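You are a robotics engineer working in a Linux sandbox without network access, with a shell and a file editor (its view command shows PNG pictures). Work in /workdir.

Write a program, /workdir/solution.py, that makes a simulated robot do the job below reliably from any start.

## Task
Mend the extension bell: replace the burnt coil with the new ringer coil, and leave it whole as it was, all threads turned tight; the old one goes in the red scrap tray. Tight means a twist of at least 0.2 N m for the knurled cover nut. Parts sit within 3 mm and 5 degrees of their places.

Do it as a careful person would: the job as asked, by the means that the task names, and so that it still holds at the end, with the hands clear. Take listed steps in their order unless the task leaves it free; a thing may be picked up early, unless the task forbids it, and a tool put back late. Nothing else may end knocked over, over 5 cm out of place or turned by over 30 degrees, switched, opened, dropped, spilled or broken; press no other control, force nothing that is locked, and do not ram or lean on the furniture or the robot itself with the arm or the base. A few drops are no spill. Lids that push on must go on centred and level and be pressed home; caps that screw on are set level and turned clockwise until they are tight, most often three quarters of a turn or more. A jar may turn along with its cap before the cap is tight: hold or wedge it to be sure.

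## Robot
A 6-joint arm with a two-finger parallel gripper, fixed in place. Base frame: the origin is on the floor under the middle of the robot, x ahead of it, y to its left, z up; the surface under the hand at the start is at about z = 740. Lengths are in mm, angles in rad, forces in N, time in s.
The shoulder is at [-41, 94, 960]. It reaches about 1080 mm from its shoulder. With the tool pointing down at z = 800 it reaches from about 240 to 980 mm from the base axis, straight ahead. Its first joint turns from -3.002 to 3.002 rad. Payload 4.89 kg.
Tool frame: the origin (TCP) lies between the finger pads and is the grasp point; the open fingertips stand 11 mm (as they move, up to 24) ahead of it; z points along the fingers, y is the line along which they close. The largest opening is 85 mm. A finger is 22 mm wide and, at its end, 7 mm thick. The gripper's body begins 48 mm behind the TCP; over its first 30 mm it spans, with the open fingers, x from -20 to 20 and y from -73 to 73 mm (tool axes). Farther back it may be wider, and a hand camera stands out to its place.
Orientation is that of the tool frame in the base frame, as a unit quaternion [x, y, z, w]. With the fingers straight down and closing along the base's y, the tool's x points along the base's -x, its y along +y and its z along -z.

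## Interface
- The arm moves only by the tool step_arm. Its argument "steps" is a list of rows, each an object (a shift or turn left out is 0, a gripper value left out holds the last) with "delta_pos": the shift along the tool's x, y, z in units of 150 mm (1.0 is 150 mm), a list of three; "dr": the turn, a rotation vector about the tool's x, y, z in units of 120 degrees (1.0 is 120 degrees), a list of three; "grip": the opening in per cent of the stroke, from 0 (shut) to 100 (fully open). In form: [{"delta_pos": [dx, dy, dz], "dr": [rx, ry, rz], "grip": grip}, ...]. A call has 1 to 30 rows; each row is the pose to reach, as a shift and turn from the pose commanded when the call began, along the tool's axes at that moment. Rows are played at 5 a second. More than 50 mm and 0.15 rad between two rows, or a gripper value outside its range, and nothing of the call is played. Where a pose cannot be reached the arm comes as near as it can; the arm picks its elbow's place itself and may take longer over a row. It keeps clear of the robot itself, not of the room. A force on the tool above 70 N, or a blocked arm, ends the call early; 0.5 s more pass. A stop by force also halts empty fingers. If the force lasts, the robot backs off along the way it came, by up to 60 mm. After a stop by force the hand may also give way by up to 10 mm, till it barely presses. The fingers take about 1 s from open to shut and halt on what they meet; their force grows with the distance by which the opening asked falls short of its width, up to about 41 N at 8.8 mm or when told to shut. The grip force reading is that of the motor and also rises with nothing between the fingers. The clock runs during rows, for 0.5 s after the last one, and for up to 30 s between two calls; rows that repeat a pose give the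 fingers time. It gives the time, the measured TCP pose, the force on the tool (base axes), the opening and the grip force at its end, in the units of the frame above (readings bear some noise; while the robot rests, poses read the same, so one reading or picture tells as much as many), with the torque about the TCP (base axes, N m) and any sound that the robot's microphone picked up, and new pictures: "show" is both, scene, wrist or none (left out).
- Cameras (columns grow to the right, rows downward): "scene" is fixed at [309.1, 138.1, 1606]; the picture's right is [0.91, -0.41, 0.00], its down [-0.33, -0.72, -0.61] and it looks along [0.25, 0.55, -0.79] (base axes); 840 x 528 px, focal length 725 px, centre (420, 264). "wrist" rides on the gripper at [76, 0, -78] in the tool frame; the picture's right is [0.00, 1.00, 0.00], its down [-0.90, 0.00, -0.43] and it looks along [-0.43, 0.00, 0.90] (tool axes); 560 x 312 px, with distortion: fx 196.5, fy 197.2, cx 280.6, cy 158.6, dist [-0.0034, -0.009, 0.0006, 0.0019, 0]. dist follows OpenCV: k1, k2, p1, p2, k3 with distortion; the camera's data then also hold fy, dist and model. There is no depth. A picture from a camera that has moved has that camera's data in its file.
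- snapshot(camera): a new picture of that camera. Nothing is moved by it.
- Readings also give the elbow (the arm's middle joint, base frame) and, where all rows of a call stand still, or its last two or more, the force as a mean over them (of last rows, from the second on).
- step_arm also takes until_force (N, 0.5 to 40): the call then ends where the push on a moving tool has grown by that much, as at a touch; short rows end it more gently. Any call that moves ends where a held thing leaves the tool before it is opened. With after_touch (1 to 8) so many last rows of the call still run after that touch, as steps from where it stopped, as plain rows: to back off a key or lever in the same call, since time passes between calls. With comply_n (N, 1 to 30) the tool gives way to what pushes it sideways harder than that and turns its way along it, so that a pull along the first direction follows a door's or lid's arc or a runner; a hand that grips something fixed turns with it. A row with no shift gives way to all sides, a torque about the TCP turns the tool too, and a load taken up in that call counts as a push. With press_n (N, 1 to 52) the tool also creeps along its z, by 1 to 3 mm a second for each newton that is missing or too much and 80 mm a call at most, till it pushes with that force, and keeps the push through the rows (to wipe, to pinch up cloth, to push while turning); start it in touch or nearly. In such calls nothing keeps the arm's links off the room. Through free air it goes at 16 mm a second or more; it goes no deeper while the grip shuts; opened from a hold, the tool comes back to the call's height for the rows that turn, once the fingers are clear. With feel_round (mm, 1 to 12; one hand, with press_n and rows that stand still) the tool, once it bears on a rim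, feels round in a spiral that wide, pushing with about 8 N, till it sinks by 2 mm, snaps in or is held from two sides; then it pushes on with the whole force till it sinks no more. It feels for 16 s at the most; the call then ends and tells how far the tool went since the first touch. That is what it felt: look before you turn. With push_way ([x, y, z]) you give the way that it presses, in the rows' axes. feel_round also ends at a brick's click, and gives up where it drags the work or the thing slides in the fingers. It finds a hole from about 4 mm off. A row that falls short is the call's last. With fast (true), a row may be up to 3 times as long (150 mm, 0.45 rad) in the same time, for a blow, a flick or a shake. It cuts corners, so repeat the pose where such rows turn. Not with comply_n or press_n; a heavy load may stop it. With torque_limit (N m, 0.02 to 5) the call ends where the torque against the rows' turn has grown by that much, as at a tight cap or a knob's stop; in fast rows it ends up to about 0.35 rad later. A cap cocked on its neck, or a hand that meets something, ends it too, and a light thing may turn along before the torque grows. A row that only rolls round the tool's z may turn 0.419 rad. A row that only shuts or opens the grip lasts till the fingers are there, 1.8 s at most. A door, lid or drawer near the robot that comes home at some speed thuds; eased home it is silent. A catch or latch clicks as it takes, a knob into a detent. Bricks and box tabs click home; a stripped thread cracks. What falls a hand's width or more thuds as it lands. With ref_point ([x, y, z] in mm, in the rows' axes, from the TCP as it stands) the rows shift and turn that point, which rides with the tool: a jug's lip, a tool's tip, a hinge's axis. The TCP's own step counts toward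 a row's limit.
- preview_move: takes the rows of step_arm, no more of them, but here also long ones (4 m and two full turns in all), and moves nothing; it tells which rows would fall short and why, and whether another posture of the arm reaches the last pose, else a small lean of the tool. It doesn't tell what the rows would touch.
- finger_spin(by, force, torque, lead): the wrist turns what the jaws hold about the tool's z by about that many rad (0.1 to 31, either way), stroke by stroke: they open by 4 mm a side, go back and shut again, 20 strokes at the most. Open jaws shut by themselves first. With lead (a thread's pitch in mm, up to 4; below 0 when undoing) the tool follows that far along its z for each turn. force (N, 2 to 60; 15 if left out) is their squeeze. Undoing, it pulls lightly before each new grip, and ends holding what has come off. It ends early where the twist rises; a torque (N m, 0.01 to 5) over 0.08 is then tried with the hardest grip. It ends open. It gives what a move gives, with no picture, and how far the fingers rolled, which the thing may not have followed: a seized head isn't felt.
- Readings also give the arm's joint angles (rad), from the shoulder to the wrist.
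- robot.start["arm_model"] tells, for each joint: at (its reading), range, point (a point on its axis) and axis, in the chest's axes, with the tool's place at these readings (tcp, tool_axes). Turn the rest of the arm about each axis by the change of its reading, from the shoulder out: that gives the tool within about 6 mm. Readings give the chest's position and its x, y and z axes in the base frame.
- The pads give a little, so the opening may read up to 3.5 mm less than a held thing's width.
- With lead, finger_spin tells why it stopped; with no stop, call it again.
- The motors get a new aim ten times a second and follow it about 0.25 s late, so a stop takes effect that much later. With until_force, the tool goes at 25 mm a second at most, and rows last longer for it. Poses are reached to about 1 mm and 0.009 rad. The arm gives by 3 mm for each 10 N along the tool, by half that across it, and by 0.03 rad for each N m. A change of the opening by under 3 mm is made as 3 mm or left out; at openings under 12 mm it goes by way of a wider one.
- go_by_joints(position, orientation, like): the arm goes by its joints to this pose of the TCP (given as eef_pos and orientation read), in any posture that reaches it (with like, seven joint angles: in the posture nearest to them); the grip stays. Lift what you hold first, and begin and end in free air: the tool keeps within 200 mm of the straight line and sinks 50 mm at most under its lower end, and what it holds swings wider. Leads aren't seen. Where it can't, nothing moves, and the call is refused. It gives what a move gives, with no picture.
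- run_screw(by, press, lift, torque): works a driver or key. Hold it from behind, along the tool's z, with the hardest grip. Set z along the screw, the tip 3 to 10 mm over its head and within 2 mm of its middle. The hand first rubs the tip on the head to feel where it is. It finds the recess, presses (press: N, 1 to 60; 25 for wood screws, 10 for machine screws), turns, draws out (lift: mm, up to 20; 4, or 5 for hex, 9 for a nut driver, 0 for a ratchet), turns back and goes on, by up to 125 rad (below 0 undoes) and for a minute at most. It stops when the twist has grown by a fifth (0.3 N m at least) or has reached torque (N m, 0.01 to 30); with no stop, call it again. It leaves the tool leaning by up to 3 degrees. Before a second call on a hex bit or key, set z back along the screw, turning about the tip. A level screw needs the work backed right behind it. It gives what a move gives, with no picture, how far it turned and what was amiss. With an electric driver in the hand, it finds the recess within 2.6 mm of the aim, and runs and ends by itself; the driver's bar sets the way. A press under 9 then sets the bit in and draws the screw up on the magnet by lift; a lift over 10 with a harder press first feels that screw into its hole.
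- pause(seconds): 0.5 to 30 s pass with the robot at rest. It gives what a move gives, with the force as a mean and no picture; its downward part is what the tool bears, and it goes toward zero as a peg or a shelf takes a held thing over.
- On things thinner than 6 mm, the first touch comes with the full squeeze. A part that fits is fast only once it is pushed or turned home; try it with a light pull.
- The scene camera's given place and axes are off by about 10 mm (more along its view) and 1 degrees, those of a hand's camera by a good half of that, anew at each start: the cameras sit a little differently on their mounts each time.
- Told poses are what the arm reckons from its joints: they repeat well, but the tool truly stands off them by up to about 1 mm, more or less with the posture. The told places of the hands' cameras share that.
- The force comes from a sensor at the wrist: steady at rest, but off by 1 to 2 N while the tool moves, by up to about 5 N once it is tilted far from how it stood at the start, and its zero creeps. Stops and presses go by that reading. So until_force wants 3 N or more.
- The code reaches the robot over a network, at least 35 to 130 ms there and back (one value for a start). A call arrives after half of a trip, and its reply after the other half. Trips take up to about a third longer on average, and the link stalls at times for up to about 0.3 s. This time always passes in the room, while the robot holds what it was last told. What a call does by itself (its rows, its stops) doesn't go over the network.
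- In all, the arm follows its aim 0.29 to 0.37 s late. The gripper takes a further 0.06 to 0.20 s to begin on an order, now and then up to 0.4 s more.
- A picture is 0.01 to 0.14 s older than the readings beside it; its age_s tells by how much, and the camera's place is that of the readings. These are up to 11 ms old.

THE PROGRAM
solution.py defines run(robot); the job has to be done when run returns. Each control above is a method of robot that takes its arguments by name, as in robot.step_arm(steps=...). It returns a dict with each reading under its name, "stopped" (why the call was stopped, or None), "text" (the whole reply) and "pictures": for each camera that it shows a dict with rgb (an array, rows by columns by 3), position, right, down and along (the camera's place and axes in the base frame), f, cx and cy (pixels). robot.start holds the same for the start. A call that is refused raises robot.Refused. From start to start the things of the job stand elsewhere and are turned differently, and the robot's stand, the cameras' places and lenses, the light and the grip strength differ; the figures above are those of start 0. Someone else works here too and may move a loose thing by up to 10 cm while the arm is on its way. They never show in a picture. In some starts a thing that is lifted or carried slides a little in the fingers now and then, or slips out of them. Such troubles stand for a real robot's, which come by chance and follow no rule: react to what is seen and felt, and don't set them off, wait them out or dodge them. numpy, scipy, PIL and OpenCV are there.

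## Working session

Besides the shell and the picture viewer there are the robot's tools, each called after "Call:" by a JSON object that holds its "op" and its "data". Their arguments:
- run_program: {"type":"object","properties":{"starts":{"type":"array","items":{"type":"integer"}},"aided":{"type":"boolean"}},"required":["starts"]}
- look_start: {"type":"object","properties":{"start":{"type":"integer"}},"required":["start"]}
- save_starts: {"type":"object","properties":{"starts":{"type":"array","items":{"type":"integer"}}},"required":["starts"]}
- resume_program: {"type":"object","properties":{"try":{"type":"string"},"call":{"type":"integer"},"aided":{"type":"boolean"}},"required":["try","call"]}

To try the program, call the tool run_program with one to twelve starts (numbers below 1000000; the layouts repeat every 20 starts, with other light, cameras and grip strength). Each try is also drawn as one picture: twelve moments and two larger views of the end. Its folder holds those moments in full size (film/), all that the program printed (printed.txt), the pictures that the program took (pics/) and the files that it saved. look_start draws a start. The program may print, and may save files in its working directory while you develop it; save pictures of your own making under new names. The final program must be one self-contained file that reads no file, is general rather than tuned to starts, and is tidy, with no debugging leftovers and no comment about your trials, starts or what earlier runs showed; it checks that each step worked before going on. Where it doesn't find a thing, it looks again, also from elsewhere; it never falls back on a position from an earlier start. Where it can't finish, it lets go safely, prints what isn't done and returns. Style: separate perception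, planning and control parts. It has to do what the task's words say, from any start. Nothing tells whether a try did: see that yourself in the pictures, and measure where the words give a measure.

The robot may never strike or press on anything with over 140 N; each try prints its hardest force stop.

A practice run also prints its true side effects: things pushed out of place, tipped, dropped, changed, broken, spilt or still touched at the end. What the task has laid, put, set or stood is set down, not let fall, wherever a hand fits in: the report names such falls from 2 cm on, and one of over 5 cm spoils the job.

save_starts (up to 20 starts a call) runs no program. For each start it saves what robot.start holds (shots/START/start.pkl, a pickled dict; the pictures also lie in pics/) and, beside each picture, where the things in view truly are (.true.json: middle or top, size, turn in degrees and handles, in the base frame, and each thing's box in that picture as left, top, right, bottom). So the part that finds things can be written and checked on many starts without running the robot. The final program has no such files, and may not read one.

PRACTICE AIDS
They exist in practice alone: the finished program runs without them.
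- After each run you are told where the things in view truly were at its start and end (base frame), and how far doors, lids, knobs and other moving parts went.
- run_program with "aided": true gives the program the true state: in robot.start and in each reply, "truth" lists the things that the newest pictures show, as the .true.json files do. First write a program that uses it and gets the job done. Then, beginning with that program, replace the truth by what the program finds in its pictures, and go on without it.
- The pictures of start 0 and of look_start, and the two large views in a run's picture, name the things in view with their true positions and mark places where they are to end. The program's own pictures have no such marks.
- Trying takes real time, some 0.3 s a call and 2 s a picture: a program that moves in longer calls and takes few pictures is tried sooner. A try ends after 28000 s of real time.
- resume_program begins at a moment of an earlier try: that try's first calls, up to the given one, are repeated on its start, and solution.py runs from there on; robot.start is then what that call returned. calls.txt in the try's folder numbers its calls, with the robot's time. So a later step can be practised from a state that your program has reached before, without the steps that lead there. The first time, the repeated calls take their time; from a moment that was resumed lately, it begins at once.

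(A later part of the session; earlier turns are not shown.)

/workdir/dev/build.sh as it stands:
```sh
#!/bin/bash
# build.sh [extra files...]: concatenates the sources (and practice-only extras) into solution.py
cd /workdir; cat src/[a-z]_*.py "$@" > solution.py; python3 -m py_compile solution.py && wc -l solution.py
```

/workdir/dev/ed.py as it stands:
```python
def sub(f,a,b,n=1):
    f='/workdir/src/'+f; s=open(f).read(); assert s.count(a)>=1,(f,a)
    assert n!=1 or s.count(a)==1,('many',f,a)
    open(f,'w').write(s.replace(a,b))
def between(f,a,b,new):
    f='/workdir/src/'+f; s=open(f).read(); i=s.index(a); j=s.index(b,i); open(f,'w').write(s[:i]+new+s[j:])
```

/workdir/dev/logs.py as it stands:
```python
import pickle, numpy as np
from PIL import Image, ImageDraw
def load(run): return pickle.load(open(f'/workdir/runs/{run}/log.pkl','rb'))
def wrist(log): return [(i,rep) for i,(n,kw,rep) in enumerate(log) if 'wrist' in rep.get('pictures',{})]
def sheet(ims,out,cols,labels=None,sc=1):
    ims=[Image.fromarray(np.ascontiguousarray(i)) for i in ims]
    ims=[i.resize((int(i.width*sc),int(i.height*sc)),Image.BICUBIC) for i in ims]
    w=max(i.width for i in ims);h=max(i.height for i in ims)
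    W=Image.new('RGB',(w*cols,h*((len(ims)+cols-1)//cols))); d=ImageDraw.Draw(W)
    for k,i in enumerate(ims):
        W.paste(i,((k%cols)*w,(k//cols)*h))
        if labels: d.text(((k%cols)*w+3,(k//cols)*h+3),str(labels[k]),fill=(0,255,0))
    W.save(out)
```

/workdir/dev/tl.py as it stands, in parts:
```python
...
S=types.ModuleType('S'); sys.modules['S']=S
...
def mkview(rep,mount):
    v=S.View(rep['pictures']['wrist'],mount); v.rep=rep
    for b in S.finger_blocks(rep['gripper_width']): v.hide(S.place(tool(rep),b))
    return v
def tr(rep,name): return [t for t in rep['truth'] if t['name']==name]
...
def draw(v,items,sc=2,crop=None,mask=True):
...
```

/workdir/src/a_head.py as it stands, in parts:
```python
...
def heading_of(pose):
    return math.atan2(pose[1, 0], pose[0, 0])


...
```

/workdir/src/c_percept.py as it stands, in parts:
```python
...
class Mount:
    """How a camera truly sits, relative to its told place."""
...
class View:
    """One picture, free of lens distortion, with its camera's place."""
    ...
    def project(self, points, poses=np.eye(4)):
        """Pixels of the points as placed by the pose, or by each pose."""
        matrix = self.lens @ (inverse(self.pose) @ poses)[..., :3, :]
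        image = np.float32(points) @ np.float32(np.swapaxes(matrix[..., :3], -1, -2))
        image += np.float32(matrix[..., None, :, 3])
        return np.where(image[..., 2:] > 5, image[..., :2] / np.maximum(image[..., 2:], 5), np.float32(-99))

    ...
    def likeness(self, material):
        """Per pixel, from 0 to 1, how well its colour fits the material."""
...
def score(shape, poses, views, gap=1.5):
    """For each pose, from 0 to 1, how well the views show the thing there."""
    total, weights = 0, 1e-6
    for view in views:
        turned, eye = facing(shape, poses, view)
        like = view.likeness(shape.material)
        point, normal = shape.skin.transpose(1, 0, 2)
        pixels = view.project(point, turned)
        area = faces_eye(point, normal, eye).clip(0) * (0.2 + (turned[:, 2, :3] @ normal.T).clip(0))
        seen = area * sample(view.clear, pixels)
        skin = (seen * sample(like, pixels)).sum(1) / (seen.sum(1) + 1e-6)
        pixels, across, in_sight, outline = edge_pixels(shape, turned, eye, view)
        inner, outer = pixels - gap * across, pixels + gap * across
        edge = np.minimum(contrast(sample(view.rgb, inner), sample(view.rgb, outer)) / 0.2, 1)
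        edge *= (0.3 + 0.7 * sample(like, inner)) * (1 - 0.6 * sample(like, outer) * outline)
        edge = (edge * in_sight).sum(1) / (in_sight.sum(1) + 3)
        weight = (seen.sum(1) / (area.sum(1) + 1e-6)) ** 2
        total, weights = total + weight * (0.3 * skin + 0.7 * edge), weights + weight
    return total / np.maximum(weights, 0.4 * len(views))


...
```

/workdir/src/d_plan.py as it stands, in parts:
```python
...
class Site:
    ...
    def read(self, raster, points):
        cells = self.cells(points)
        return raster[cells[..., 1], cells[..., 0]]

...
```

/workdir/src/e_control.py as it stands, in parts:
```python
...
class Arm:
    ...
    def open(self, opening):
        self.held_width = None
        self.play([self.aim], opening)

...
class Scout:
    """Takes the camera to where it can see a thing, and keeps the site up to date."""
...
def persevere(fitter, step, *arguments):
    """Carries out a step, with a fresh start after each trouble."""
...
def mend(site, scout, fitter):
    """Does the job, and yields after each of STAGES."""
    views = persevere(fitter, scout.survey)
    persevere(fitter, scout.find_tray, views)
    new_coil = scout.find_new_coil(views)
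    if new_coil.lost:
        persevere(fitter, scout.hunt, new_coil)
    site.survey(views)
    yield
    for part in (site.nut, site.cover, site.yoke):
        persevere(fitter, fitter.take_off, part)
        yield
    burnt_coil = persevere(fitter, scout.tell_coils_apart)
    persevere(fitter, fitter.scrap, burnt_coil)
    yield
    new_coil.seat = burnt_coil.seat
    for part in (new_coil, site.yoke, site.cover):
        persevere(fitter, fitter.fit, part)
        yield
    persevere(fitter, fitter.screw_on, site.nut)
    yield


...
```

View /workdir/pics/v.png

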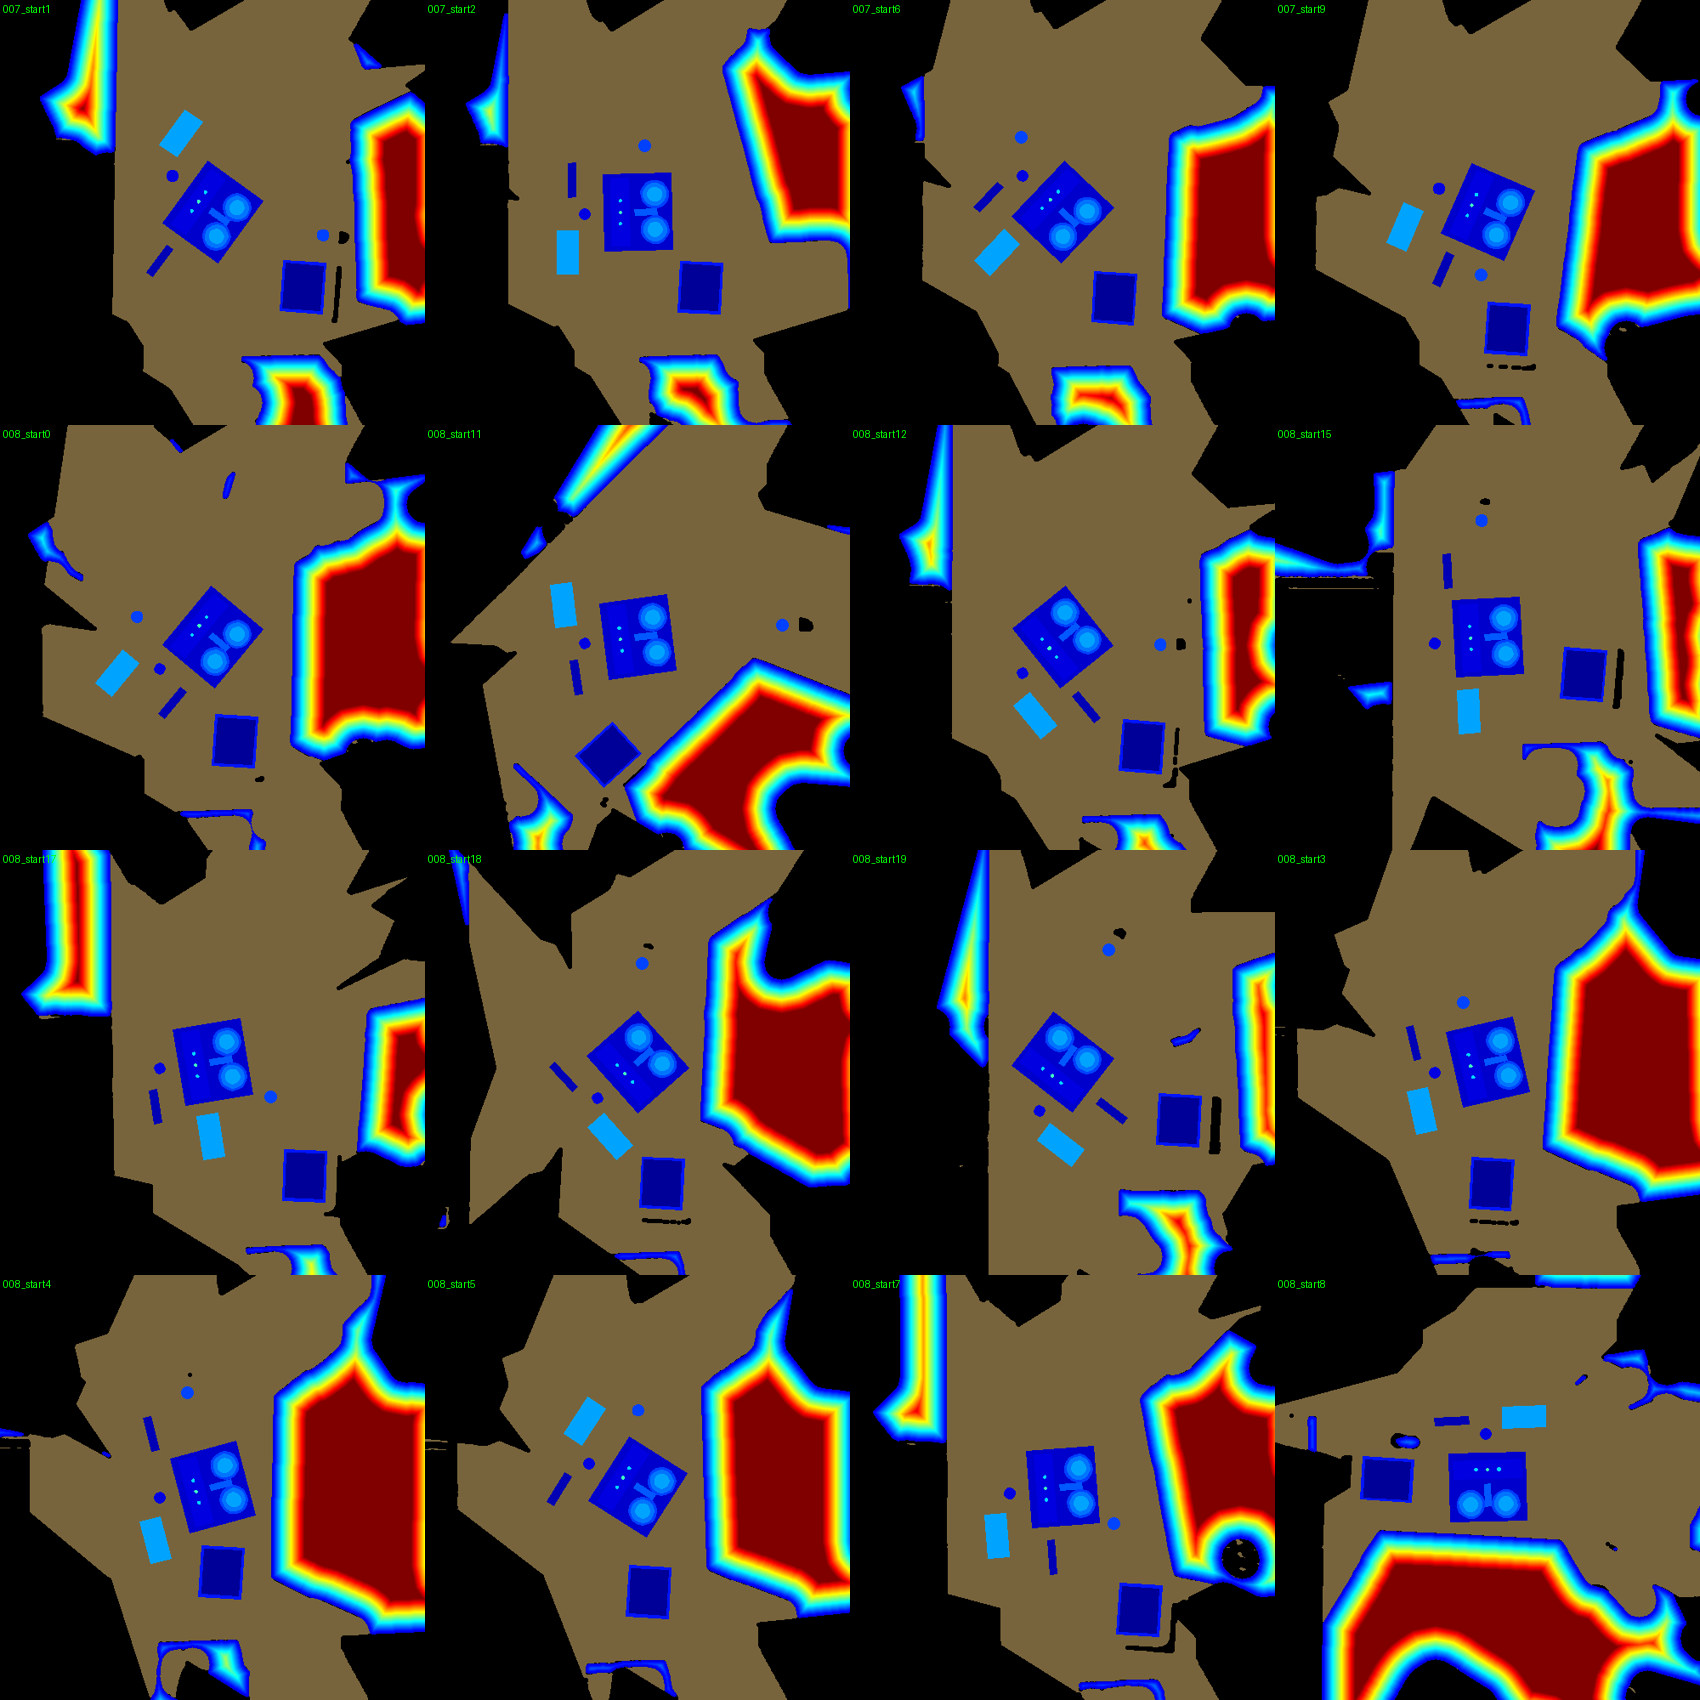

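```bash
cd /workdir/dev; cat > t7.py <<'E'
from tl import *
r=sys.argv[1]; L=load(r); W=wrist(L); m=S.Mount(); ims=[]
for k in map(int,sys.argv[2].split(',')):
    v=mkview(W[k][1],m); ims.append(v.rgb.astype(np.uint8))
    a=np.zeros(v.rgb.shape,np.float32)
    for mat,c in dict(wood=(90,70,30),plate=(0,0,255),brass=(255,255,0),beige=(200,200,200),copper=(255,0,255),red=(255,0,0),black=(0,120,0)).items(): a+=v.likeness(mat)[...,None]*np.float32(c)
    ims.append(a.clip(0,255).astype(np.uint8))
    for t in tr(W[k][1],'ringer coil'):
        p=v.project(np.array([t['centre']]))[0].round().astype(int); print(k,p,v.rgb[p[1],p[0]],v.colour[p[1]-3:p[1]+4:2,p[0]])
sheet(ims,'/workdir/pics/v.png',2)
E
python3 t7.py 008_start8 1,2,3,4
```

```text
1 [370 -28] [46.1  38.07 31.65] [[-0.04  0.15 -1.35]
 [-0.04  0.14 -1.37]
 [-0.05  0.16 -1.36]
 [-0.05  0.15 -1.37]]
2 [187 -21] [44.17 35.97 29.58] [[-0.1   0.22 -0.99]
 [-0.06  0.17 -1.23]
 [-0.04  0.13 -1.39]
 [-0.04  0.15 -1.4 ]]
3 [142 -63] [33.19 26.19 21.82] [[-0.11  0.18 -0.9 ]
 [-0.04  0.12 -1.49]
 [-0.03  0.19 -1.45]
 [-0.02  0.18 -1.48]]
4 [130 185] [121.17  73.52  38.43] [[ 0.19 -0.25 -0.06]
 [ 0.19 -0.21 -0.22]
 [ 0.43 -0.52 -1.25]
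 [ 0.81 -0.74 -2.04]]
```

View /workdir/pics/v.png

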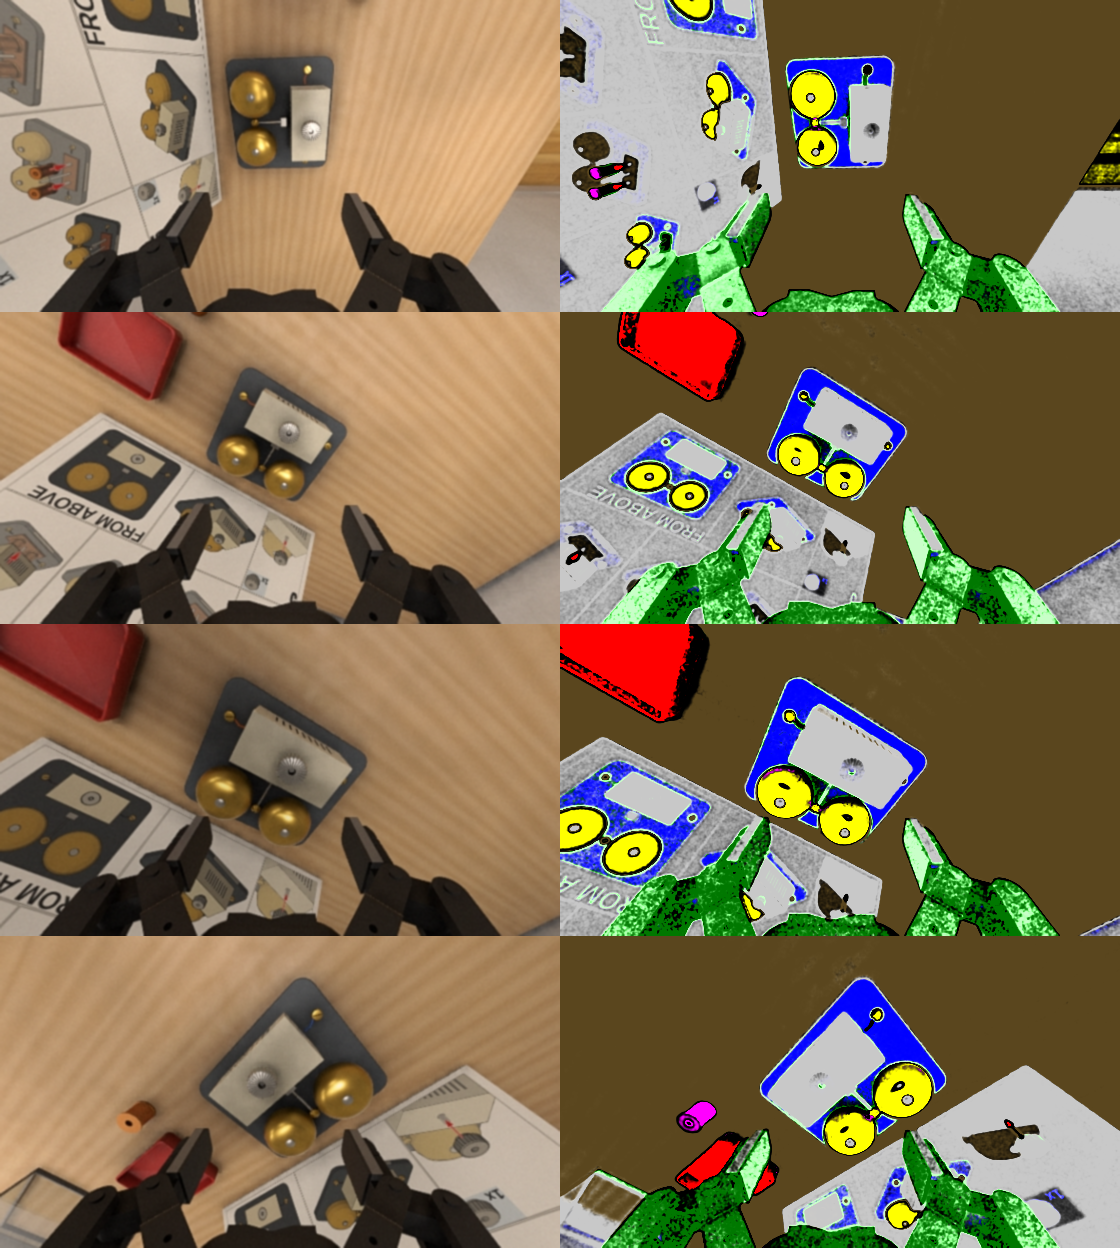

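```bash
cd /workdir/dev; python3 - <<'E'
from ed import *
sub('c_percept.py','np.maximum(weights, 0.4 * len(views))','np.maximum(weights, min(0.4 * len(views), 1.2))')
sub('e_control.py','''    views = persevere(fitter, scout.survey)
''','''    views = persevere(fitter, scout.survey)
''')
E
cat > rec.py <<'E'


# ---- practice-only recorder and tracer ----
import pickle as _pk, time as _tm, traceback as _tb
_LOG=[]; _TR=[]; _DEPTH=[0]; _PR=print; _OBJ={}
def _now():
    return f"c{len(_LOG)-1:4d} t{_LOG[-1][2].get('t',0):6.1f} "
def print(*a):
    _TR.append(_now()+'  '*_DEPTH[0]+'PRINT '+' '.join(map(str,a))); _PR(_now(),*a)
def _fmt(x):
    if isinstance(x,np.ndarray) and x.shape==(4,4):
        return f"<{x[0,3]:.1f} {x[1,3]:.1f} {x[2,3]:.1f} h{math.degrees(heading_of(x)):.1f} t{math.degrees(math.acos(np.clip(x[2,2],-1,1))):.1f}>"
    if isinstance(x,np.ndarray): return str(np.round(x,2)) if x.size<8 else f'[{x.shape}]'
    if isinstance(x,Part): return x.name
    if isinstance(x,Shape): return x.material+str(int(x.size[0]))
    if isinstance(x,Grasp): return f'G(w{x.width:.0f} o{x.opening:.0f} c{x.cost:.2f} {_fmt(x.in_hand)} up{_fmt(x.up)})'
    if isinstance(x,View): return f'v{getattr(x,"_n","")}'
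    if isinstance(x,dict): return 'bell' if x is BELL_PATTERN else 'tray' if x is TRAY_PATTERN else '{}'
    if isinstance(x,(tuple,list)): return '('+','.join(map(_fmt,x))+')' if len(x)<10 else f'({len(x)})'
    if isinstance(x,(float,np.floating)): return f'{x:.2f}'
    if isinstance(x,(int,bool,str,np.bool_,np.integer)) or x is None: return str(x)
    return ''
def _trace(owner,name,leaf=False,nargs=9):
    f=owner[name] if isinstance(owner,dict) else getattr(owner,name)
    def g(*a,**k):
        head=_now()+'  '*_DEPTH[0]+name+' '+' '.join(map(_fmt,a[:nargs])); i=len(_TR); _TR.append(head); _DEPTH[0]+=1; t0=_tm.process_time()
        try: r=f(*a,**k)
        except Exception as e:
            _TR[i]+=f' !! {type(e).__name__} {e}'; raise
        finally: _DEPTH[0]-=1
        dt=_tm.process_time()-t0
        _TR[i]+=(' -> '+_fmt(r) if r is not None else '')+(f' [{dt:.1f}s]' if dt>1.5 and leaf else ''); return r
    if isinstance(owner,dict): owner[name]=g
    else: setattr(owner,name,g)
for _n in('locate',): _trace(globals(),_n,True,3)
for _n in('seek',): _trace(globals(),_n,True,2)
for _n in('seek_pattern','seek_standing','calibrate','right_way_up','settled'): _trace(globals(),_n,True)
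for _n in('square_grasp','regrasp','fitting_turn'): _trace(Planner,_n,True)
for _n in('survey','track_bell','find_bell_again','find_tray','tell_coils_apart','hunt','confirm','check_load'): _trace(Scout,_n)
for _n in [n for n in vars(Fitter) if callable(getattr(Fitter,n)) and n not in('__init__','_easy_heading','in_tray','_set_down_on')]: _trace(Fitter,_n)
for _n in('feel','feel_for_hole','grip'): _trace(Arm,_n)
_vi=View.__init__
def _vinit(s,*a):
    _vi(s,*a); s._n=len(_LOG)-1
View.__init__=_vinit
_si=Scout.__init__
def _sinit(s,*a):
    _si(s,*a); _OBJ['scout']=s
Scout.__init__=_sinit
class _Rec:
    def __init__(s,robot):
        s._r=robot; s.start=robot.start; s.Refused=robot.Refused; _LOG.append(('start',{},robot.start))
    def __getattr__(s,name):
        f=getattr(s._r,name)
        def g(**kw):
            if '_meddle' in globals(): return _meddle(s._r,name,kw)
            rep=f(**kw); _LOG.append((name,kw,rep)); return rep
        return g
_run=run
def run(robot):
    try: _run(_Rec(robot))
    except Exception:
        _TR.append(_tb.format_exc()); _PR(_tb.format_exc()[-900:])
    finally:
        open('log.pkl','wb').write(_pk.dumps(_LOG)); open('trace.txt','w').write('\n'.join(_TR)+'\n')
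        sc=_OBJ['scout']; open('state.pkl','wb').write(_pk.dumps(dict(mount=sc.mount.error,bell=sc.site.bell,tray=sc.site.tray,foreign=sc.site.foreign.astype(np.uint16),bare=sc.site.bare,corner=sc.site.corner)))
E
./build.sh dev/rec.py; df -h /workdir | tail -1
```

```text
1778 solution.py
/dev/vda        252G  2.6G   79G   4% /
```

Call:
{"op": "run_program", "data": {"starts": [2], "aided": true}}

```text
start 2: the program ran to its end; ended at 527 s after 294 calls; force stops 0; side effects: none; picture: runs/009_start2/film.png
truly, at the start (base frame, mm): bell base middle [488.0, 512.0, 777.0], turned -89.0 degrees; ringer coil middle [504.0, 668.0, 756.0], turned 22.0 degrees; coil cover middle [447.0, 512.0, 777.0], turned -89.0 degrees; knurled cover nut middle [447.0, 512.0, 810.0], turned -89.0 degrees; red scrap tray top [635.0, 335.0, 744.0], turned -93.0 degrees; scrap tray middle [635.0, 335.0, 752.0], turned -93.0 degrees
truly, at the end (base frame, mm): bell base middle [488.0, 512.0, 777.0], turned -89.0 degrees; coil cover middle [447.0, 512.0, 777.0], turned -89.0 degrees; knurled cover nut middle [447.0, 512.0, 810.0], turned -97.0 degrees; burnt coil middle [635.0, 335.0, 760.0], turned -2.0 degrees; red scrap tray top [635.0, 335.0, 744.0], turned -93.0 degrees; scrap tray middle [635.0, 335.0, 752.0], turned -93.0 degrees; bell leaflet middle [830.0, 669.0, 873.0], turned -75.0 degrees
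c 131 t 225.6  Trouble: it slipped out of the fingers.
c 293 t   0.0  The nut is tight at 0.36 N m.
c 293 t   0.0  The bell is mended.
```

```bash
cd /workdir; cat runs/009_start2/trace.txt | cut -c1-200
```

```text
c   0 t   0.0 survey  -> (v4,v6,v20,v8,v10,v12,v14,v16,v18)
c   2 t   0.0   seek_pattern bell (v1) (500,0) 1000 -> (<505.3 514.4 740.0 h-89.3 t0.0>,0.81)
c   2 t   0.0   seek_pattern bell (v2) (500,0) 1000 -> (<486.3 508.6 740.0 h-89.5 t0.0>,0.93)
c   4 t   0.0   seek_pattern bell (v4) [486.3  508.59 740.  ] 300 -> (<489.1 508.8 740.0 h-91.5 t0.0>,0.99)
c  20 t   0.0   seek_pattern bell (v4,v6,v20,v8,v10,v12,v14,v16,v18) [489.15 508.78 740.  ] 40 -> (<489.8 511.5 740.0 h-89.5 t0.0>,0.88)
c  20 t   0.0   calibrate <489.8 511.5 740.0 h-89.5 t0.0> (v4,v6,v20,v8,v10,v12,v14,v16,v18) -> <488.4 511.9 740.0 h-89.1 t0.0>
c  20 t   0.0 find_tray  (v4,v6,v20,v8,v10,v12,v14,v16,v18)
c  20 t   0.0   seek_pattern tray (v4,v6,v20,v8,v10,v12,v14,v16,v18) [488.38 511.86 740.  ] 500 -> (<636.4 333.7 740.0 h-92.6 t0.0>,0.89)
c  20 t   0.0 seek_standing copper28 (v4,v6,v20,v8,v10,v12,v14,v16,v18) [(53831, 3)] -> (<504.1 667.6 757.2 h0.0 t0.1>,0.90)
c  20 t   0.0   locate copper28 <504.3 668.3 756.0 h0.0 t0.0> (v4,v6,v20,v8,v10,v12,v14,v16,v18) -> (<504.1 667.6 757.2 h0.0 t0.1>,0.90)
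c  20 t   0.0 take_off  cover nut
c  20 t   0.0   take  cover nut
c  20 t   0.0     square_grasp  cover nut -> G(w26 o42 c0.00 <0.0 0.0 18.5 h-52.5 t180.0> up[ 0.  0. -1.])
c  20 t   0.0     _pick  cover nut G(w26 o42 c0.00 <0.0 0.0 18.5 h-52.5 t180.0> up[ 0.  0. -1.])
c  21 t  33.7       confirm  cover nut -> <448.2 511.8 810.0 h-89.2 t0.0>
c  22 t   0.0         track_bell  (v22) -> True
c  22 t   0.0         locate steel25 <447.2 511.3 810.0 h-89.2 t0.0> (v22) -> (<448.2 511.8 810.0 h-89.2 t0.0>,0.63)
c  23 t  35.0       feel  <448.2 511.8 828.5 h-141.7 t180.0> 5 -> False
c  24 t  38.1       confirm  cover nut 0.35 -> <448.3 511.8 810.1 h-89.2 t0.1>
c  25 t   0.0         track_bell  (v25) -> True
c  25 t   0.0         locate steel25 <447.2 511.4 810.0 h-89.2 t0.0> (v25) -> (<448.3 511.8 810.1 h-89.2 t0.1>,0.71)
c  25 t   0.0       grip  25.80 -> True
c  26 t  39.9       _unscrew  -0.02
c  28 t  43.0         _regrip  2.85 -> (-0.01,-0.50)
c  32 t  49.9           grip  25.80 -> True
c  36 t  56.7         _regrip  2.85 -> (0.01,-0.40)
c  40 t  63.4           grip  25.80 -> True
c  44 t  70.2         _regrip  2.85 -> (0.02,0.00)
c  48 t  76.8           grip  25.80 -> True
c  52 t  83.5         _regrip  2.85 -> (0.01,-0.30)
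c  56 t  90.5           grip  25.80 -> True
c  60 t  97.3         _regrip  2.85 -> (0.00,-0.10)
c  64 t 103.8           grip  25.80 -> True
c  68 t 110.8         _regrip  2.85 -> (0.00,-0.40)
c  72 t 117.3           grip  25.80 -> True
c  78 t 126.4         _regrip  2.85 -> (-0.01,-0.30)
c  82 t 132.9           grip  25.80 -> True
c  87 t 140.9       _lift 
c  87 t 140.9         feel  <448.4 512.7 848.6 h23.9 t179.7> 12 -> False
c  88 t 142.4   park 
c  88 t 142.4     _set_down  <363.1 516.9 766.6 h23.8 t180.0> 0.00
c  90 t 145.8       feel  <363.1 516.9 758.6 h23.8 t180.0> -> True
c  91 t 147.9       _release  -> cover nut
c  93 t 150.6 take_off  coil cover
c  93 t 150.6   take  coil cover
c  93 t 150.6     square_grasp  coil cover -> G(w50 o66 c0.00 <0.0 -0.0 24.3 h-0.0 t180.0> up[-0. -0. -1.])
c  93 t 150.6     _pick  coil cover G(w50 o66 c0.00 <0.0 -0.0 24.3 h-0.0 t180.0> up[-0. -0. -1.])
c  95 t 156.0       confirm  coil cover -> <447.5 511.3 778.1 h-89.2 t0.1>
c  96 t   0.0         track_bell  (v96) -> True
c  96 t   0.0         locate beige102 <447.2 511.1 777.5 h-89.1 t0.0> (v96) -> (<447.5 511.3 778.1 h-89.2 t0.1>,0.72)
c  97 t 157.3       feel  <447.5 511.2 802.3 h-89.2 t179.9> 5 -> False
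c  98 t 160.4       confirm  coil cover 0.35 -> <447.2 511.4 778.2 h-89.1 t0.1>
c  99 t   0.0         track_bell  (v99) -> True
c  99 t   0.0         locate beige102 <447.1 511.2 777.5 h-89.1 t0.0> (v99) -> (<447.2 511.4 778.2 h-89.1 t0.1>,0.74)
c  99 t   0.0       grip  50.00 -> True
c 100 t 162.8       _lift 
c 100 t 162.8         feel  <447.4 511.3 870.9 h-89.2 t179.9> 12 -> False
c 101 t 168.2   park 
c 101 t 168.2     _set_down  <323.3 426.9 789.0 h-89.2 t180.0> 0.00
c 102 t 170.8       feel  <323.3 426.9 781.0 h-89.2 t180.0> -> True
c 103 t 173.0       _release  -> coil cover
c 105 t 175.7 take_off  yoke bar
c 105 t 175.7   take  yoke bar
c 105 t 175.7     square_grasp  yoke bar -> G(w18 o34 c0.00 <0.0 0.0 21.6 h-0.0 t180.0> up[-0. -0. -1.])
c 105 t 175.7     _pick  yoke bar G(w18 o34 c0.00 <0.0 0.0 21.6 h-0.0 t180.0> up[-0. -0. -1.])
c 106 t 178.1       confirm  yoke bar -> <447.6 512.7 792.5 h-89.2 t0.0>
c 107 t   0.0         track_bell  (v107) -> True
c 107 t   0.0         locate steel80 <447.1 511.2 792.5 h-89.1 t0.0> (v107) -> (<447.6 512.7 792.5 h-89.2 t0.0>,0.77)
c 108 t 179.4       feel  <447.6 512.7 814.1 h-89.2 t180.0> 5 -> False
c 109 t 182.6       confirm  yoke bar 0.35 -> <447.5 512.1 792.9 h-89.3 t0.1>
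c 110 t   0.0         track_bell  (v110) -> True
c 110 t   0.0         locate steel80 <447.3 511.4 792.5 h-89.1 t0.0> (v110) -> (<447.5 512.1 792.9 h-89.3 t0.1>,0.77)
c 110 t   0.0       grip  18.00 -> True
c 111 t 184.4       _lift 
c 111 t 184.4         feel  <447.3 512.9 848.6 h-89.2 t179.9> 12 -> False
c 112 t 187.6   park 
c 112 t 187.6     _set_down  <333.5 597.4 766.7 h-89.2 t180.0> 0.00
c 113 t 190.2       feel  <333.5 597.4 758.7 h-89.2 t180.0> -> True
c 114 t 192.2       _release  -> yoke bar
c 116 t 194.9 tell_coils_apart  -> burnt coil
c 122 t   0.0   track_bell  (v118,v120,v122) -> True
c 122 t   0.0 scrap  burnt coil !! Slipped it slipped out of the fingers
c 122 t   0.0   take  burnt coil
c 122 t   0.0     square_grasp  burnt coil -> G(w28 o44 c0.00 <0.0 0.0 19.3 h-37.5 t180.0> up[-0. -0. -1.])
c 122 t   0.0     _pick  burnt coil G(w28 o44 c0.00 <0.0 0.0 19.3 h-37.5 t180.0> up[-0. -0. -1.])
c 124 t 212.4       confirm  burnt coil -> <447.9 484.4 772.2 h-89.1 t0.0>
c 125 t   0.0         track_bell  (v125) -> True
c 125 t   0.0         locate black28 <447.9 484.2 772.0 h-89.1 t0.0> (v125) -> (<447.9 484.4 772.2 h-89.1 t0.0>,0.77)
c 126 t 213.7       feel  <447.8 484.4 791.5 h-126.6 t180.0> 5 -> False
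c 127 t 216.9       confirm  burnt coil 0.35 -> <447.7 484.6 772.4 h-89.1 t0.1>
c 128 t   0.0         track_bell  (v128) -> True
c 128 t   0.0         locate black28 <447.8 484.5 772.0 h-89.1 t0.0> (v128) -> (<447.7 484.6 772.4 h-89.1 t0.1>,0.69)
c 128 t   0.0       grip  28.40 -> True
c 129 t 218.7       _lift 
c 129 t 218.7         feel  <448.0 484.6 857.9 h-126.6 t179.9> 12 -> False
c 131 t 225.6 PRINT Trouble: it slipped out of the fingers.
c 131 t 225.6 recover 
c 132 t 226.9 scrap  burnt coil
c 132 t 226.9   hunt  burnt coil
c 138 t   0.0     track_bell  (v134,v136,v138) -> True
c 138 t   0.0     seek black28 (v134,v136,v138) -> (<474.0 425.1 769.9 h-13.6 t0.3>,0.88)
c 144 t   0.0     seek black28 (v140,v142,v144) -> (<474.2 425.0 770.0 h-3.0 t0.1>,0.87)
c 144 t   0.0     settled black28 <474.2 425.0 770.0 h-3.0 t0.1> (v140,v142,v144) -> <474.2 425.0 770.0 h-3.0 t0.1>
c 144 t   0.0     right_way_up black28 <474.2 425.0 770.0 h-3.0 t0.1> (v140,v142,v144,v134,v136,v138) -> <474.2 425.0 770.0 h-3.0 t0.1>
c 144 t   0.0   take  burnt coil
c 144 t   0.0     square_grasp  burnt coil -> G(w28 o44 c0.00 <-0.0 0.0 19.3 h-142.5 t180.0> up[-0. -0. -1.])
c 144 t   0.0     _pick  burnt coil G(w28 o44 c0.00 <-0.0 0.0 19.3 h-142.5 t180.0> up[-0. -0. -1.])
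c 145 t 255.5       confirm  burnt coil -> <473.7 425.1 770.3 h-3.0 t0.1>
c 146 t   0.0         locate black28 <474.2 425.0 770.0 h-3.0 t0.1> (v146) -> (<473.7 425.1 770.3 h-3.0 t0.1>,0.83)
c 147 t 256.8       feel  <473.7 425.1 789.6 h-145.5 t179.9> 5 -> False
c 148 t 259.9       confirm  burnt coil 0.35 -> <473.2 424.9 770.7 h-3.0 t0.1>
c 149 t   0.0         locate black28 <473.7 425.1 770.3 h-3.0 t0.1> (v149) -> (<473.2 424.9 770.7 h-3.0 t0.1>,0.81)
c 149 t   0.0       grip  28.40 -> True
c 150 t 261.7       _lift 
c 150 t 261.7         feel  <473.6 425.2 799.4 h-145.5 t180.0> 12 -> False
c 153 t 267.2   check_load  -> v154
c 154 t   0.0     locate black28 <636.7 333.6 768.4 h-2.9 t0.6> (v154) -> (<636.6 332.8 768.7 h-2.9 t0.9>,0.72)
c 154 t   0.0     locate black28 <636.7 333.6 768.4 h-2.9 t0.6> (v154) -> (<636.4 332.7 769.1 h-2.9 t1.2>,0.72)
c 154 t   0.0   seek_pattern tray (v154) [636.37 333.69 740.  ] 30 -> (<634.9 333.2 740.0 h-92.7 t0.0>,0.93)
c 154 t   0.0   _set_down  <634.9 333.9 779.1 h-145.4 t180.0> 4.00
c 155 t 268.6     feel  <634.9 333.9 771.1 h-145.4 t180.0> -> True
c 156 t 270.6     _release  -> burnt coil
c 158 t 273.1   confirm  burnt coil -> <635.8 334.1 760.3 h-3.0 t0.0>
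c 159 t   0.0     locate black28 <634.8 333.6 760.0 h-3.0 t0.0> (v159) -> (<635.8 334.1 760.3 h-3.0 t0.0>,0.82)
c 159 t   0.0 fit  new coil
c 159 t   0.0   take  new coil
c 159 t   0.0     square_grasp  new coil -> G(w28 o44 c0.00 <-0.0 -0.0 19.3 h-127.5 t180.0> up[ 0.  0. -1.])
c 159 t   0.0     _pick  new coil G(w28 o44 c0.00 <-0.0 -0.0 19.3 h-127.5 t180.0> up[ 0.  0. -1.])
c 160 t 277.9       confirm  new coil -> <504.3 667.5 757.4 h-0.0 t0.1>
c 161 t   0.0         locate copper28 <504.1 667.6 757.2 h0.0 t0.1> (v161) -> (<504.3 667.5 757.4 h-0.0 t0.1>,0.89)
c 162 t 279.1       feel  <504.2 667.5 776.7 h-127.5 t179.9> 5 -> False
c 163 t 282.3       confirm  new coil 0.35 -> <503.9 667.3 757.7 h-0.0 t0.2>
c 164 t   0.0         locate copper28 <504.3 667.5 757.4 h-0.0 t0.1> (v164) -> (<503.9 667.3 757.7 h-0.0 t0.2>,0.85)
c 164 t   0.0       grip  28.40 -> True
c 165 t 284.0       _lift 
c 165 t 284.0         feel  <504.4 667.6 783.1 h-127.5 t179.9> 12 -> False
c 166 t 285.3   _insert  new coil
c 166 t 285.3     fitting_turn  new coil <0.6 0.0 19.0 h-127.5 t179.8> -> 3.14
c 167 t 290.3     check_load  -> v168
c 168 t   0.0       locate copper28 <447.6 484.3 837.8 h-141.5 t0.1> (v168) -> (<448.1 482.4 837.4 h-141.5 t1.4>,0.37)
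c 168 t   0.0       locate copper28 <447.6 484.3 837.8 h-141.5 t0.1> (v168) -> (<447.9 483.7 839.1 h-141.6 t5.6>,0.42)
c 168 t   0.0     track_bell  (v168) -> True
c 169 t 291.7     feel  <447.7 483.7 786.0 h90.9 t179.8> -> True
c 170 t 294.2     feel_for_hole 
c 171 t 305.4     feel  <447.7 486.3 786.0 h91.0 t179.7> -> True
c 172 t 306.5   _release  -> new coil
c 175 t   0.0   _check_seated  new coil (v175)
c 175 t   0.0     track_bell  (v175) -> True
c 175 t   0.0     locate copper28 <447.5 484.4 772.0 h-89.2 t0.0> (v175) -> (<447.8 484.4 772.2 h-89.2 t0.1>,0.68)
c 175 t   0.0 fit  yoke bar
c 175 t   0.0   take  yoke bar
c 175 t   0.0     square_grasp  yoke bar -> G(w18 o34 c0.00 <-0.0 0.0 21.6 h-0.0 t180.0> up[-0.  0. -1.])
c 175 t   0.0     _pick  yoke bar G(w18 o34 c0.00 <-0.0 0.0 21.6 h-0.0 t180.0> up[-0.  0. -1.])
c 177 t 316.5       confirm  yoke bar -> <333.7 596.0 744.6 h-89.1 t0.0>
c 178 t   0.0         locate steel80 <333.3 597.2 744.5 h-89.2 t0.0> (v178) -> (<333.7 596.0 744.6 h-89.1 t0.0>,0.87)
c 179 t 317.8       feel  <333.7 596.0 766.2 h-89.1 t180.0> 5 -> False
c 180 t 321.0       confirm  yoke bar 0.35 -> <333.5 596.3 744.8 h-89.1 t0.2>
c 181 t   0.0         locate steel80 <333.7 596.0 744.6 h-89.1 t0.0> (v181) -> (<333.5 596.3 744.8 h-89.1 t0.2>,0.85)
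c 181 t   0.0       grip  18.00 -> True
c 182 t 322.7       _lift 
c 182 t 322.7         feel  <333.4 595.9 774.2 h-89.0 t179.9> 12 -> False
c 183 t 324.0   _insert  yoke bar
c 183 t 324.0     fitting_turn  yoke bar <-0.1 0.0 21.6 h0.2 t179.7> -> 0.00
c 184 t 326.6     check_load  -> v185
c 185 t   0.0       locate steel80 <447.0 511.2 827.2 h-89.6 t0.2> (v185) -> (<447.0 511.4 827.2 h-89.5 t0.4>,0.72)
c 185 t   0.0       locate steel80 <447.0 511.2 827.2 h-89.6 t0.2> (v185) -> (<447.1 511.9 826.6 h-89.4 t0.9>,0.72)
c 185 t   0.0     track_bell  (v185) -> True
c 186 t 328.0     feel  <447.1 511.0 809.1 h-89.1 t179.6> -> True
c 187 t 331.1   _release  -> yoke bar
c 190 t   0.0   _check_seated  yoke bar (v190)
c 190 t   0.0     track_bell  (v190) -> True
c 190 t   0.0     locate steel80 <447.1 511.0 792.5 h-89.1 t0.0> (v190) -> (<447.2 512.7 792.4 h-89.3 t0.1>,0.79)
c 190 t   0.0 fit  coil cover
c 190 t   0.0   take  coil cover
c 190 t   0.0     square_grasp  coil cover -> G(w50 o66 c0.00 <0.0 -0.0 24.3 h-0.0 t180.0> up[-0. -0. -1.])
c 190 t   0.0     _pick  coil cover G(w50 o66 c0.00 <0.0 -0.0 24.3 h-0.0 t180.0> up[-0. -0. -1.])
c 191 t 336.4       confirm  coil cover -> <323.7 426.6 764.9 h-89.2 t0.1>
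c 192 t   0.0         locate beige102 <323.6 426.8 764.5 h-89.2 t0.0> (v192) -> (<323.7 426.6 764.9 h-89.2 t0.1>,0.82)
c 193 t 337.7       feel  <323.7 426.6 789.2 h-89.2 t179.9> 5 -> False
c 194 t 340.8       confirm  coil cover 0.35 -> <323.5 426.9 765.2 h-89.1 t0.1>
c 195 t   0.0         locate beige102 <323.7 426.6 764.9 h-89.2 t0.1> (v195) -> (<323.5 426.9 765.2 h-89.1 t0.1>,0.78)
c 195 t   0.0       grip  50.00 -> True
c 196 t 343.4       _lift 
c 196 t 343.4         feel  <323.5 426.5 797.2 h-89.2 t179.8> 12 -> False
c 197 t 344.8   _insert  coil cover
c 197 t 344.8     fitting_turn  coil cover <-0.1 0.0 24.6 h0.0 t179.7> -> 0.00
c 198 t 347.4     check_load  -> v199
c 199 t   0.0       locate beige102 <447.3 510.4 846.5 h-89.2 t0.1> (v199) -> (<447.4 510.3 846.6 h-89.1 t0.7>,0.76)
c 199 t   0.0       locate beige102 <447.3 510.4 846.5 h-89.2 t0.1> (v199) -> (<447.4 510.3 846.6 h-89.1 t0.7>,0.76)
c 199 t   0.0     track_bell  (v199) -> True
c 200 t 348.8     feel  <447.2 511.4 797.0 h-89.1 t179.4> -> True
c 201 t 354.3   _release  -> coil cover
c 204 t   0.0   _check_seated  coil cover (v204)
c 204 t   0.0     track_bell  (v204) -> True
c 204 t   0.0     locate beige102 <447.2 511.3 777.5 h-89.1 t0.0> (v204) -> (<447.8 511.5 778.2 h-89.4 t0.1>,0.73)
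c 204 t   0.0 screw_on  cover nut
c 204 t   0.0   take  cover nut
c 204 t   0.0     square_grasp  cover nut -> G(w26 o42 c0.00 <0.0 -0.0 18.5 h112.5 t180.0> up[ 0.  0. -1.])
c 204 t   0.0     _pick  cover nut G(w26 o42 c0.00 <0.0 -0.0 18.5 h112.5 t180.0> up[ 0.  0. -1.])
c 206 t 361.7       confirm  cover nut -> <363.0 516.5 748.1 h76.2 t0.0>
c 207 t   0.0         locate steel25 <363.3 517.4 748.0 h76.2 t0.0> (v207) -> (<363.0 516.5 748.1 h76.2 t0.0>,0.78)
c 208 t 363.0       feel  <363.0 516.5 766.6 h-171.3 t180.0> 5 -> False
c 209 t 366.1       confirm  cover nut 0.35 -> <363.4 516.3 748.0 h76.2 t0.1>
c 210 t   0.0         locate steel25 <363.0 516.5 748.1 h76.2 t0.0> (v210) -> (<363.4 516.3 748.0 h76.2 t0.1>,0.77)
c 210 t   0.0       grip  25.80 -> True
c 211 t 367.9       _lift 
c 211 t 367.9         feel  <363.0 516.3 774.9 h-171.3 t179.9> 12 -> False
c 212 t 369.2   _insert  cover nut 6.00
c 212 t 369.2     fitting_turn  cover nut <-0.3 0.0 18.9 h112.5 t179.7> -> 0.00
c 213 t 372.6     check_load  -> v214
c 214 t   0.0       locate steel25 <447.1 511.1 830.7 h158.5 t0.6> (v214) -> (<447.2 511.1 830.6 h158.5 t0.6>,0.67)
c 214 t   0.0       locate steel25 <447.1 511.1 830.7 h158.5 t0.6> (v214) -> (<447.2 513.8 827.7 h158.5 t4.5>,0.71)
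c 214 t   0.0     track_bell  (v214) -> True
c 215 t 374.1     feel  <447.2 511.2 830.0 h-89.1 t179.5> -> True
c 216 t 375.5     feel_for_hole 
c 217 t 378.8     feel  <447.1 512.3 830.0 h-89.1 t179.6> -> True
c 218 t 379.9   _regrip  -2.85 [447.27 511.2  834.5 ] -> (0.02,0.40)
c 221 t 384.1     grip  25.80 -> True
c 225 t 394.1   _regrip  -2.85 [447.27 511.2  833.6 ] -> (0.01,0.20)
c 230 t 402.3     grip  25.80 -> True
c 234 t 412.2   _regrip  -2.85 [447.27 511.2  832.69] -> (0.02,0.40)
c 239 t 420.8     grip  25.80 -> True
c 243 t 430.8   _regrip  -2.85 [447.27 511.2  831.78] -> (0.01,0.60)
c 248 t 438.9     grip  25.80 -> True
c 252 t 448.8   _regrip  -2.85 [447.27 511.2  830.87] -> (0.01,0.20)
c 257 t 456.9     grip  25.80 -> True
c 261 t 466.9   _regrip  -2.85 [447.27 511.2  829.97] -> (0.01,0.50)
c 266 t 475.3     grip  25.80 -> True
c 270 t 485.3   _regrip  -2.85 [447.27 511.2  829.41] -> (0.03,-0.20)
c 275 t 493.1     grip  25.80 -> True
c 279 t 501.3   _tighten  -> 0.36
c 279 t 501.3     _regrip  0.84 -> (0.02,-0.20)
c 281 t 503.5       grip  25.80 -> True
c 285 t 508.9   _release  -> cover nut
c 293 t   0.0   _check_seated  cover nut (v289,v291,v293)
c 293 t   0.0     track_bell  (v289,v291,v293) -> True
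c 293 t   0.0     locate steel25 <447.0 511.1 810.0 h-89.0 t0.0> (v289,v291,v293) -> (<447.4 511.2 811.3 h-89.0 t0.0>,0.63)
c 293 t   0.0   PRINT The nut is tight at 0.36 N m.
c 293 t   0.0 PRINT The bell is mended.
c 293 t   0.0 withdraw 
```

View /workdir/runs/009_start2/film.png

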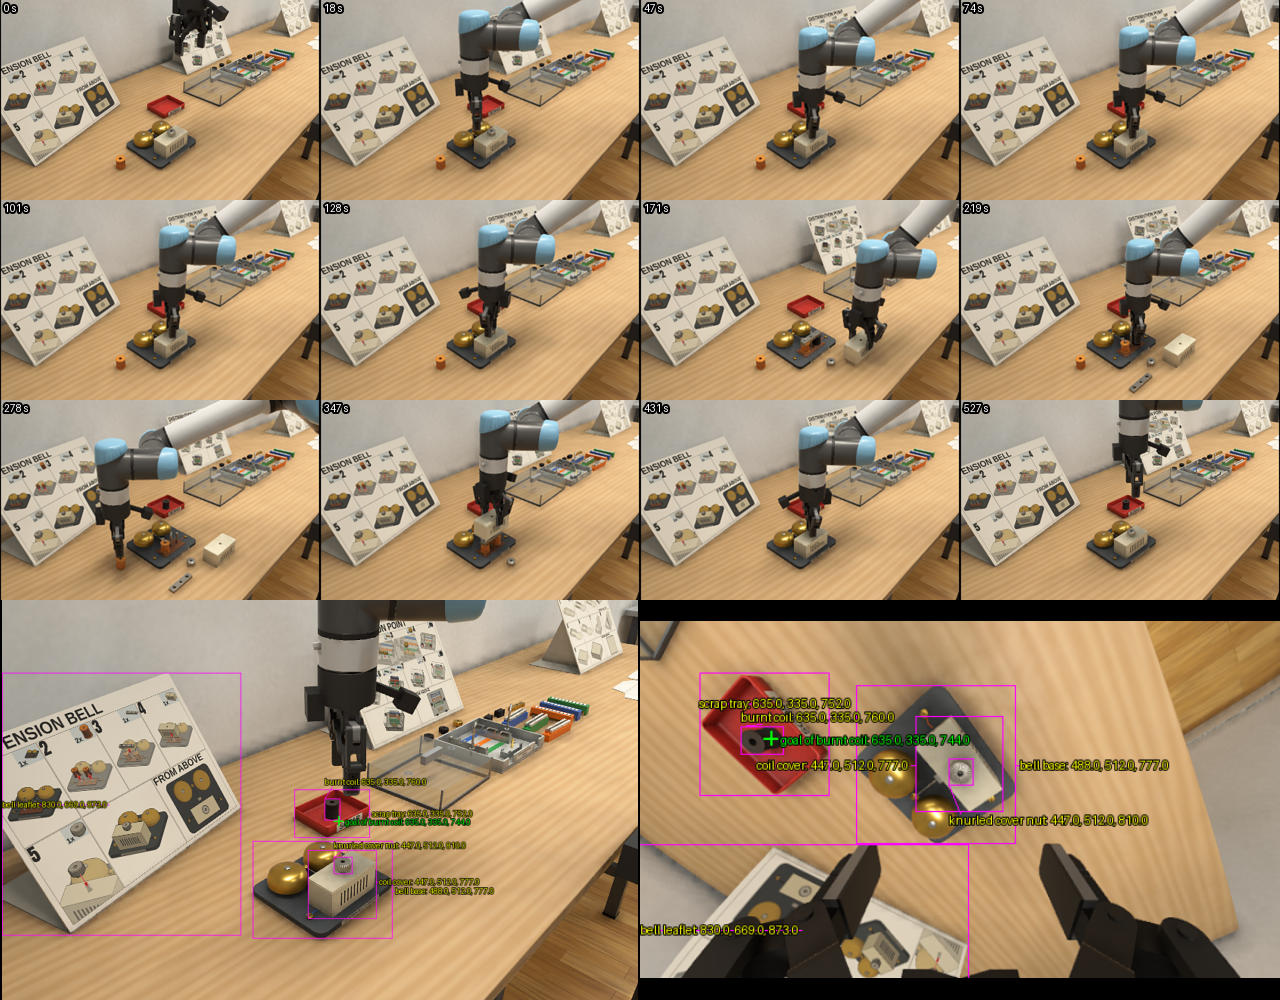

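```bash
cd /workdir/dev; cat > show.py <<'E'
"""show.py RUN call[,call..] [crop scale cols]: draws the located poses (from the trace) on those views"""
from tl import *
import re
r=sys.argv[1]; L=load(r); st=pickle.load(open(f'/workdir/runs/{r}/state.pkl','rb')); m=S.Mount(); m.error=st['mount']
crop=int(sys.argv[3]) if len(sys.argv)>3 else 420; sc=int(sys.argv[4]) if len(sys.argv)>4 else 3; cols=int(sys.argv[5]) if len(sys.argv)>5 else 4
FOUND=st.get('found',[]); SH={'steel25':S.NUT,'steel80':S.YOKE,'beige102':S.COVER,'copper28':S.COIL,'black28':S.BURNT_COIL}
ims=[];lab=[]
for c in map(int,sys.argv[2].split(',')):
    v=mkview(L[c][2],m); its=[(SH[n],p,col) for (n,p,mk,vs),col in zip([f for f in FOUND if c in f[3]],[(0,255,0),(255,0,255),(0,255,255),(255,255,0)]*9)]
    ims.append(draw(v,its,sc,crop) if its and crop else draw(v,its,sc if not crop else 1)); lab.append(f'{c} '+' '.join(f'{f[2]:.2f}' for f in FOUND if c in f[3]))
    print(c,L[c][2]['eef_pos'],[(t['name'],t['centre'],t['yaw'],t['tilt']) for t in L[c][2].get('truth',[]) if 'centre' in t and t['name'] in('ringer coil','burnt coil','coil cover','yoke bar','knurled cover nut')])
sheet(ims,'/workdir/pics/v.png',cols,lab)
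E
python3 - <<'E'
s=open('rec.py').read()
s=s.replace("        dt=_tm.process_time()-t0\n","""        dt=_tm.process_time()-t0
        if name in('locate','seek'): _OBJ.setdefault('found',[]).append((_fmt(a[0]),r[0],r[1],[v._n for v in a[2 if name=='locate' else 1]]))
""").replace("dict(mount=","dict(found=_OBJ.get('found',[]),mount=").replace("_LOG[-1][2].get('t',0)","next((l[2]['t'] for l in _LOG[::-1] if 't' in l[2]),0)")
open('rec.py','w').write(s)
E
python3 show.py 009_start2 107,110,164,168,214,210 0 2 2
```

```text
Traceback (most recent call last):
  File "/workdir/dev/show.py", line 9, in <module>
    v=mkview(L[c][2],m); its=[(SH[n],p,col) for (n,p,mk,vs),col in zip([f for f in FOUND if c in f[3]],[(0,255,0),(255,0,255),(0,255,255),(255,255,0)]*9)]
  File "/workdir/dev/tl.py", line 12, in mkview
    for b in S.finger_blocks(rep['gripper_width']): v.hide(S.place(tool(rep),b))
                             ~~~^^^^^^^^^^^^^^^^^
KeyError: 'gripper_width'
```

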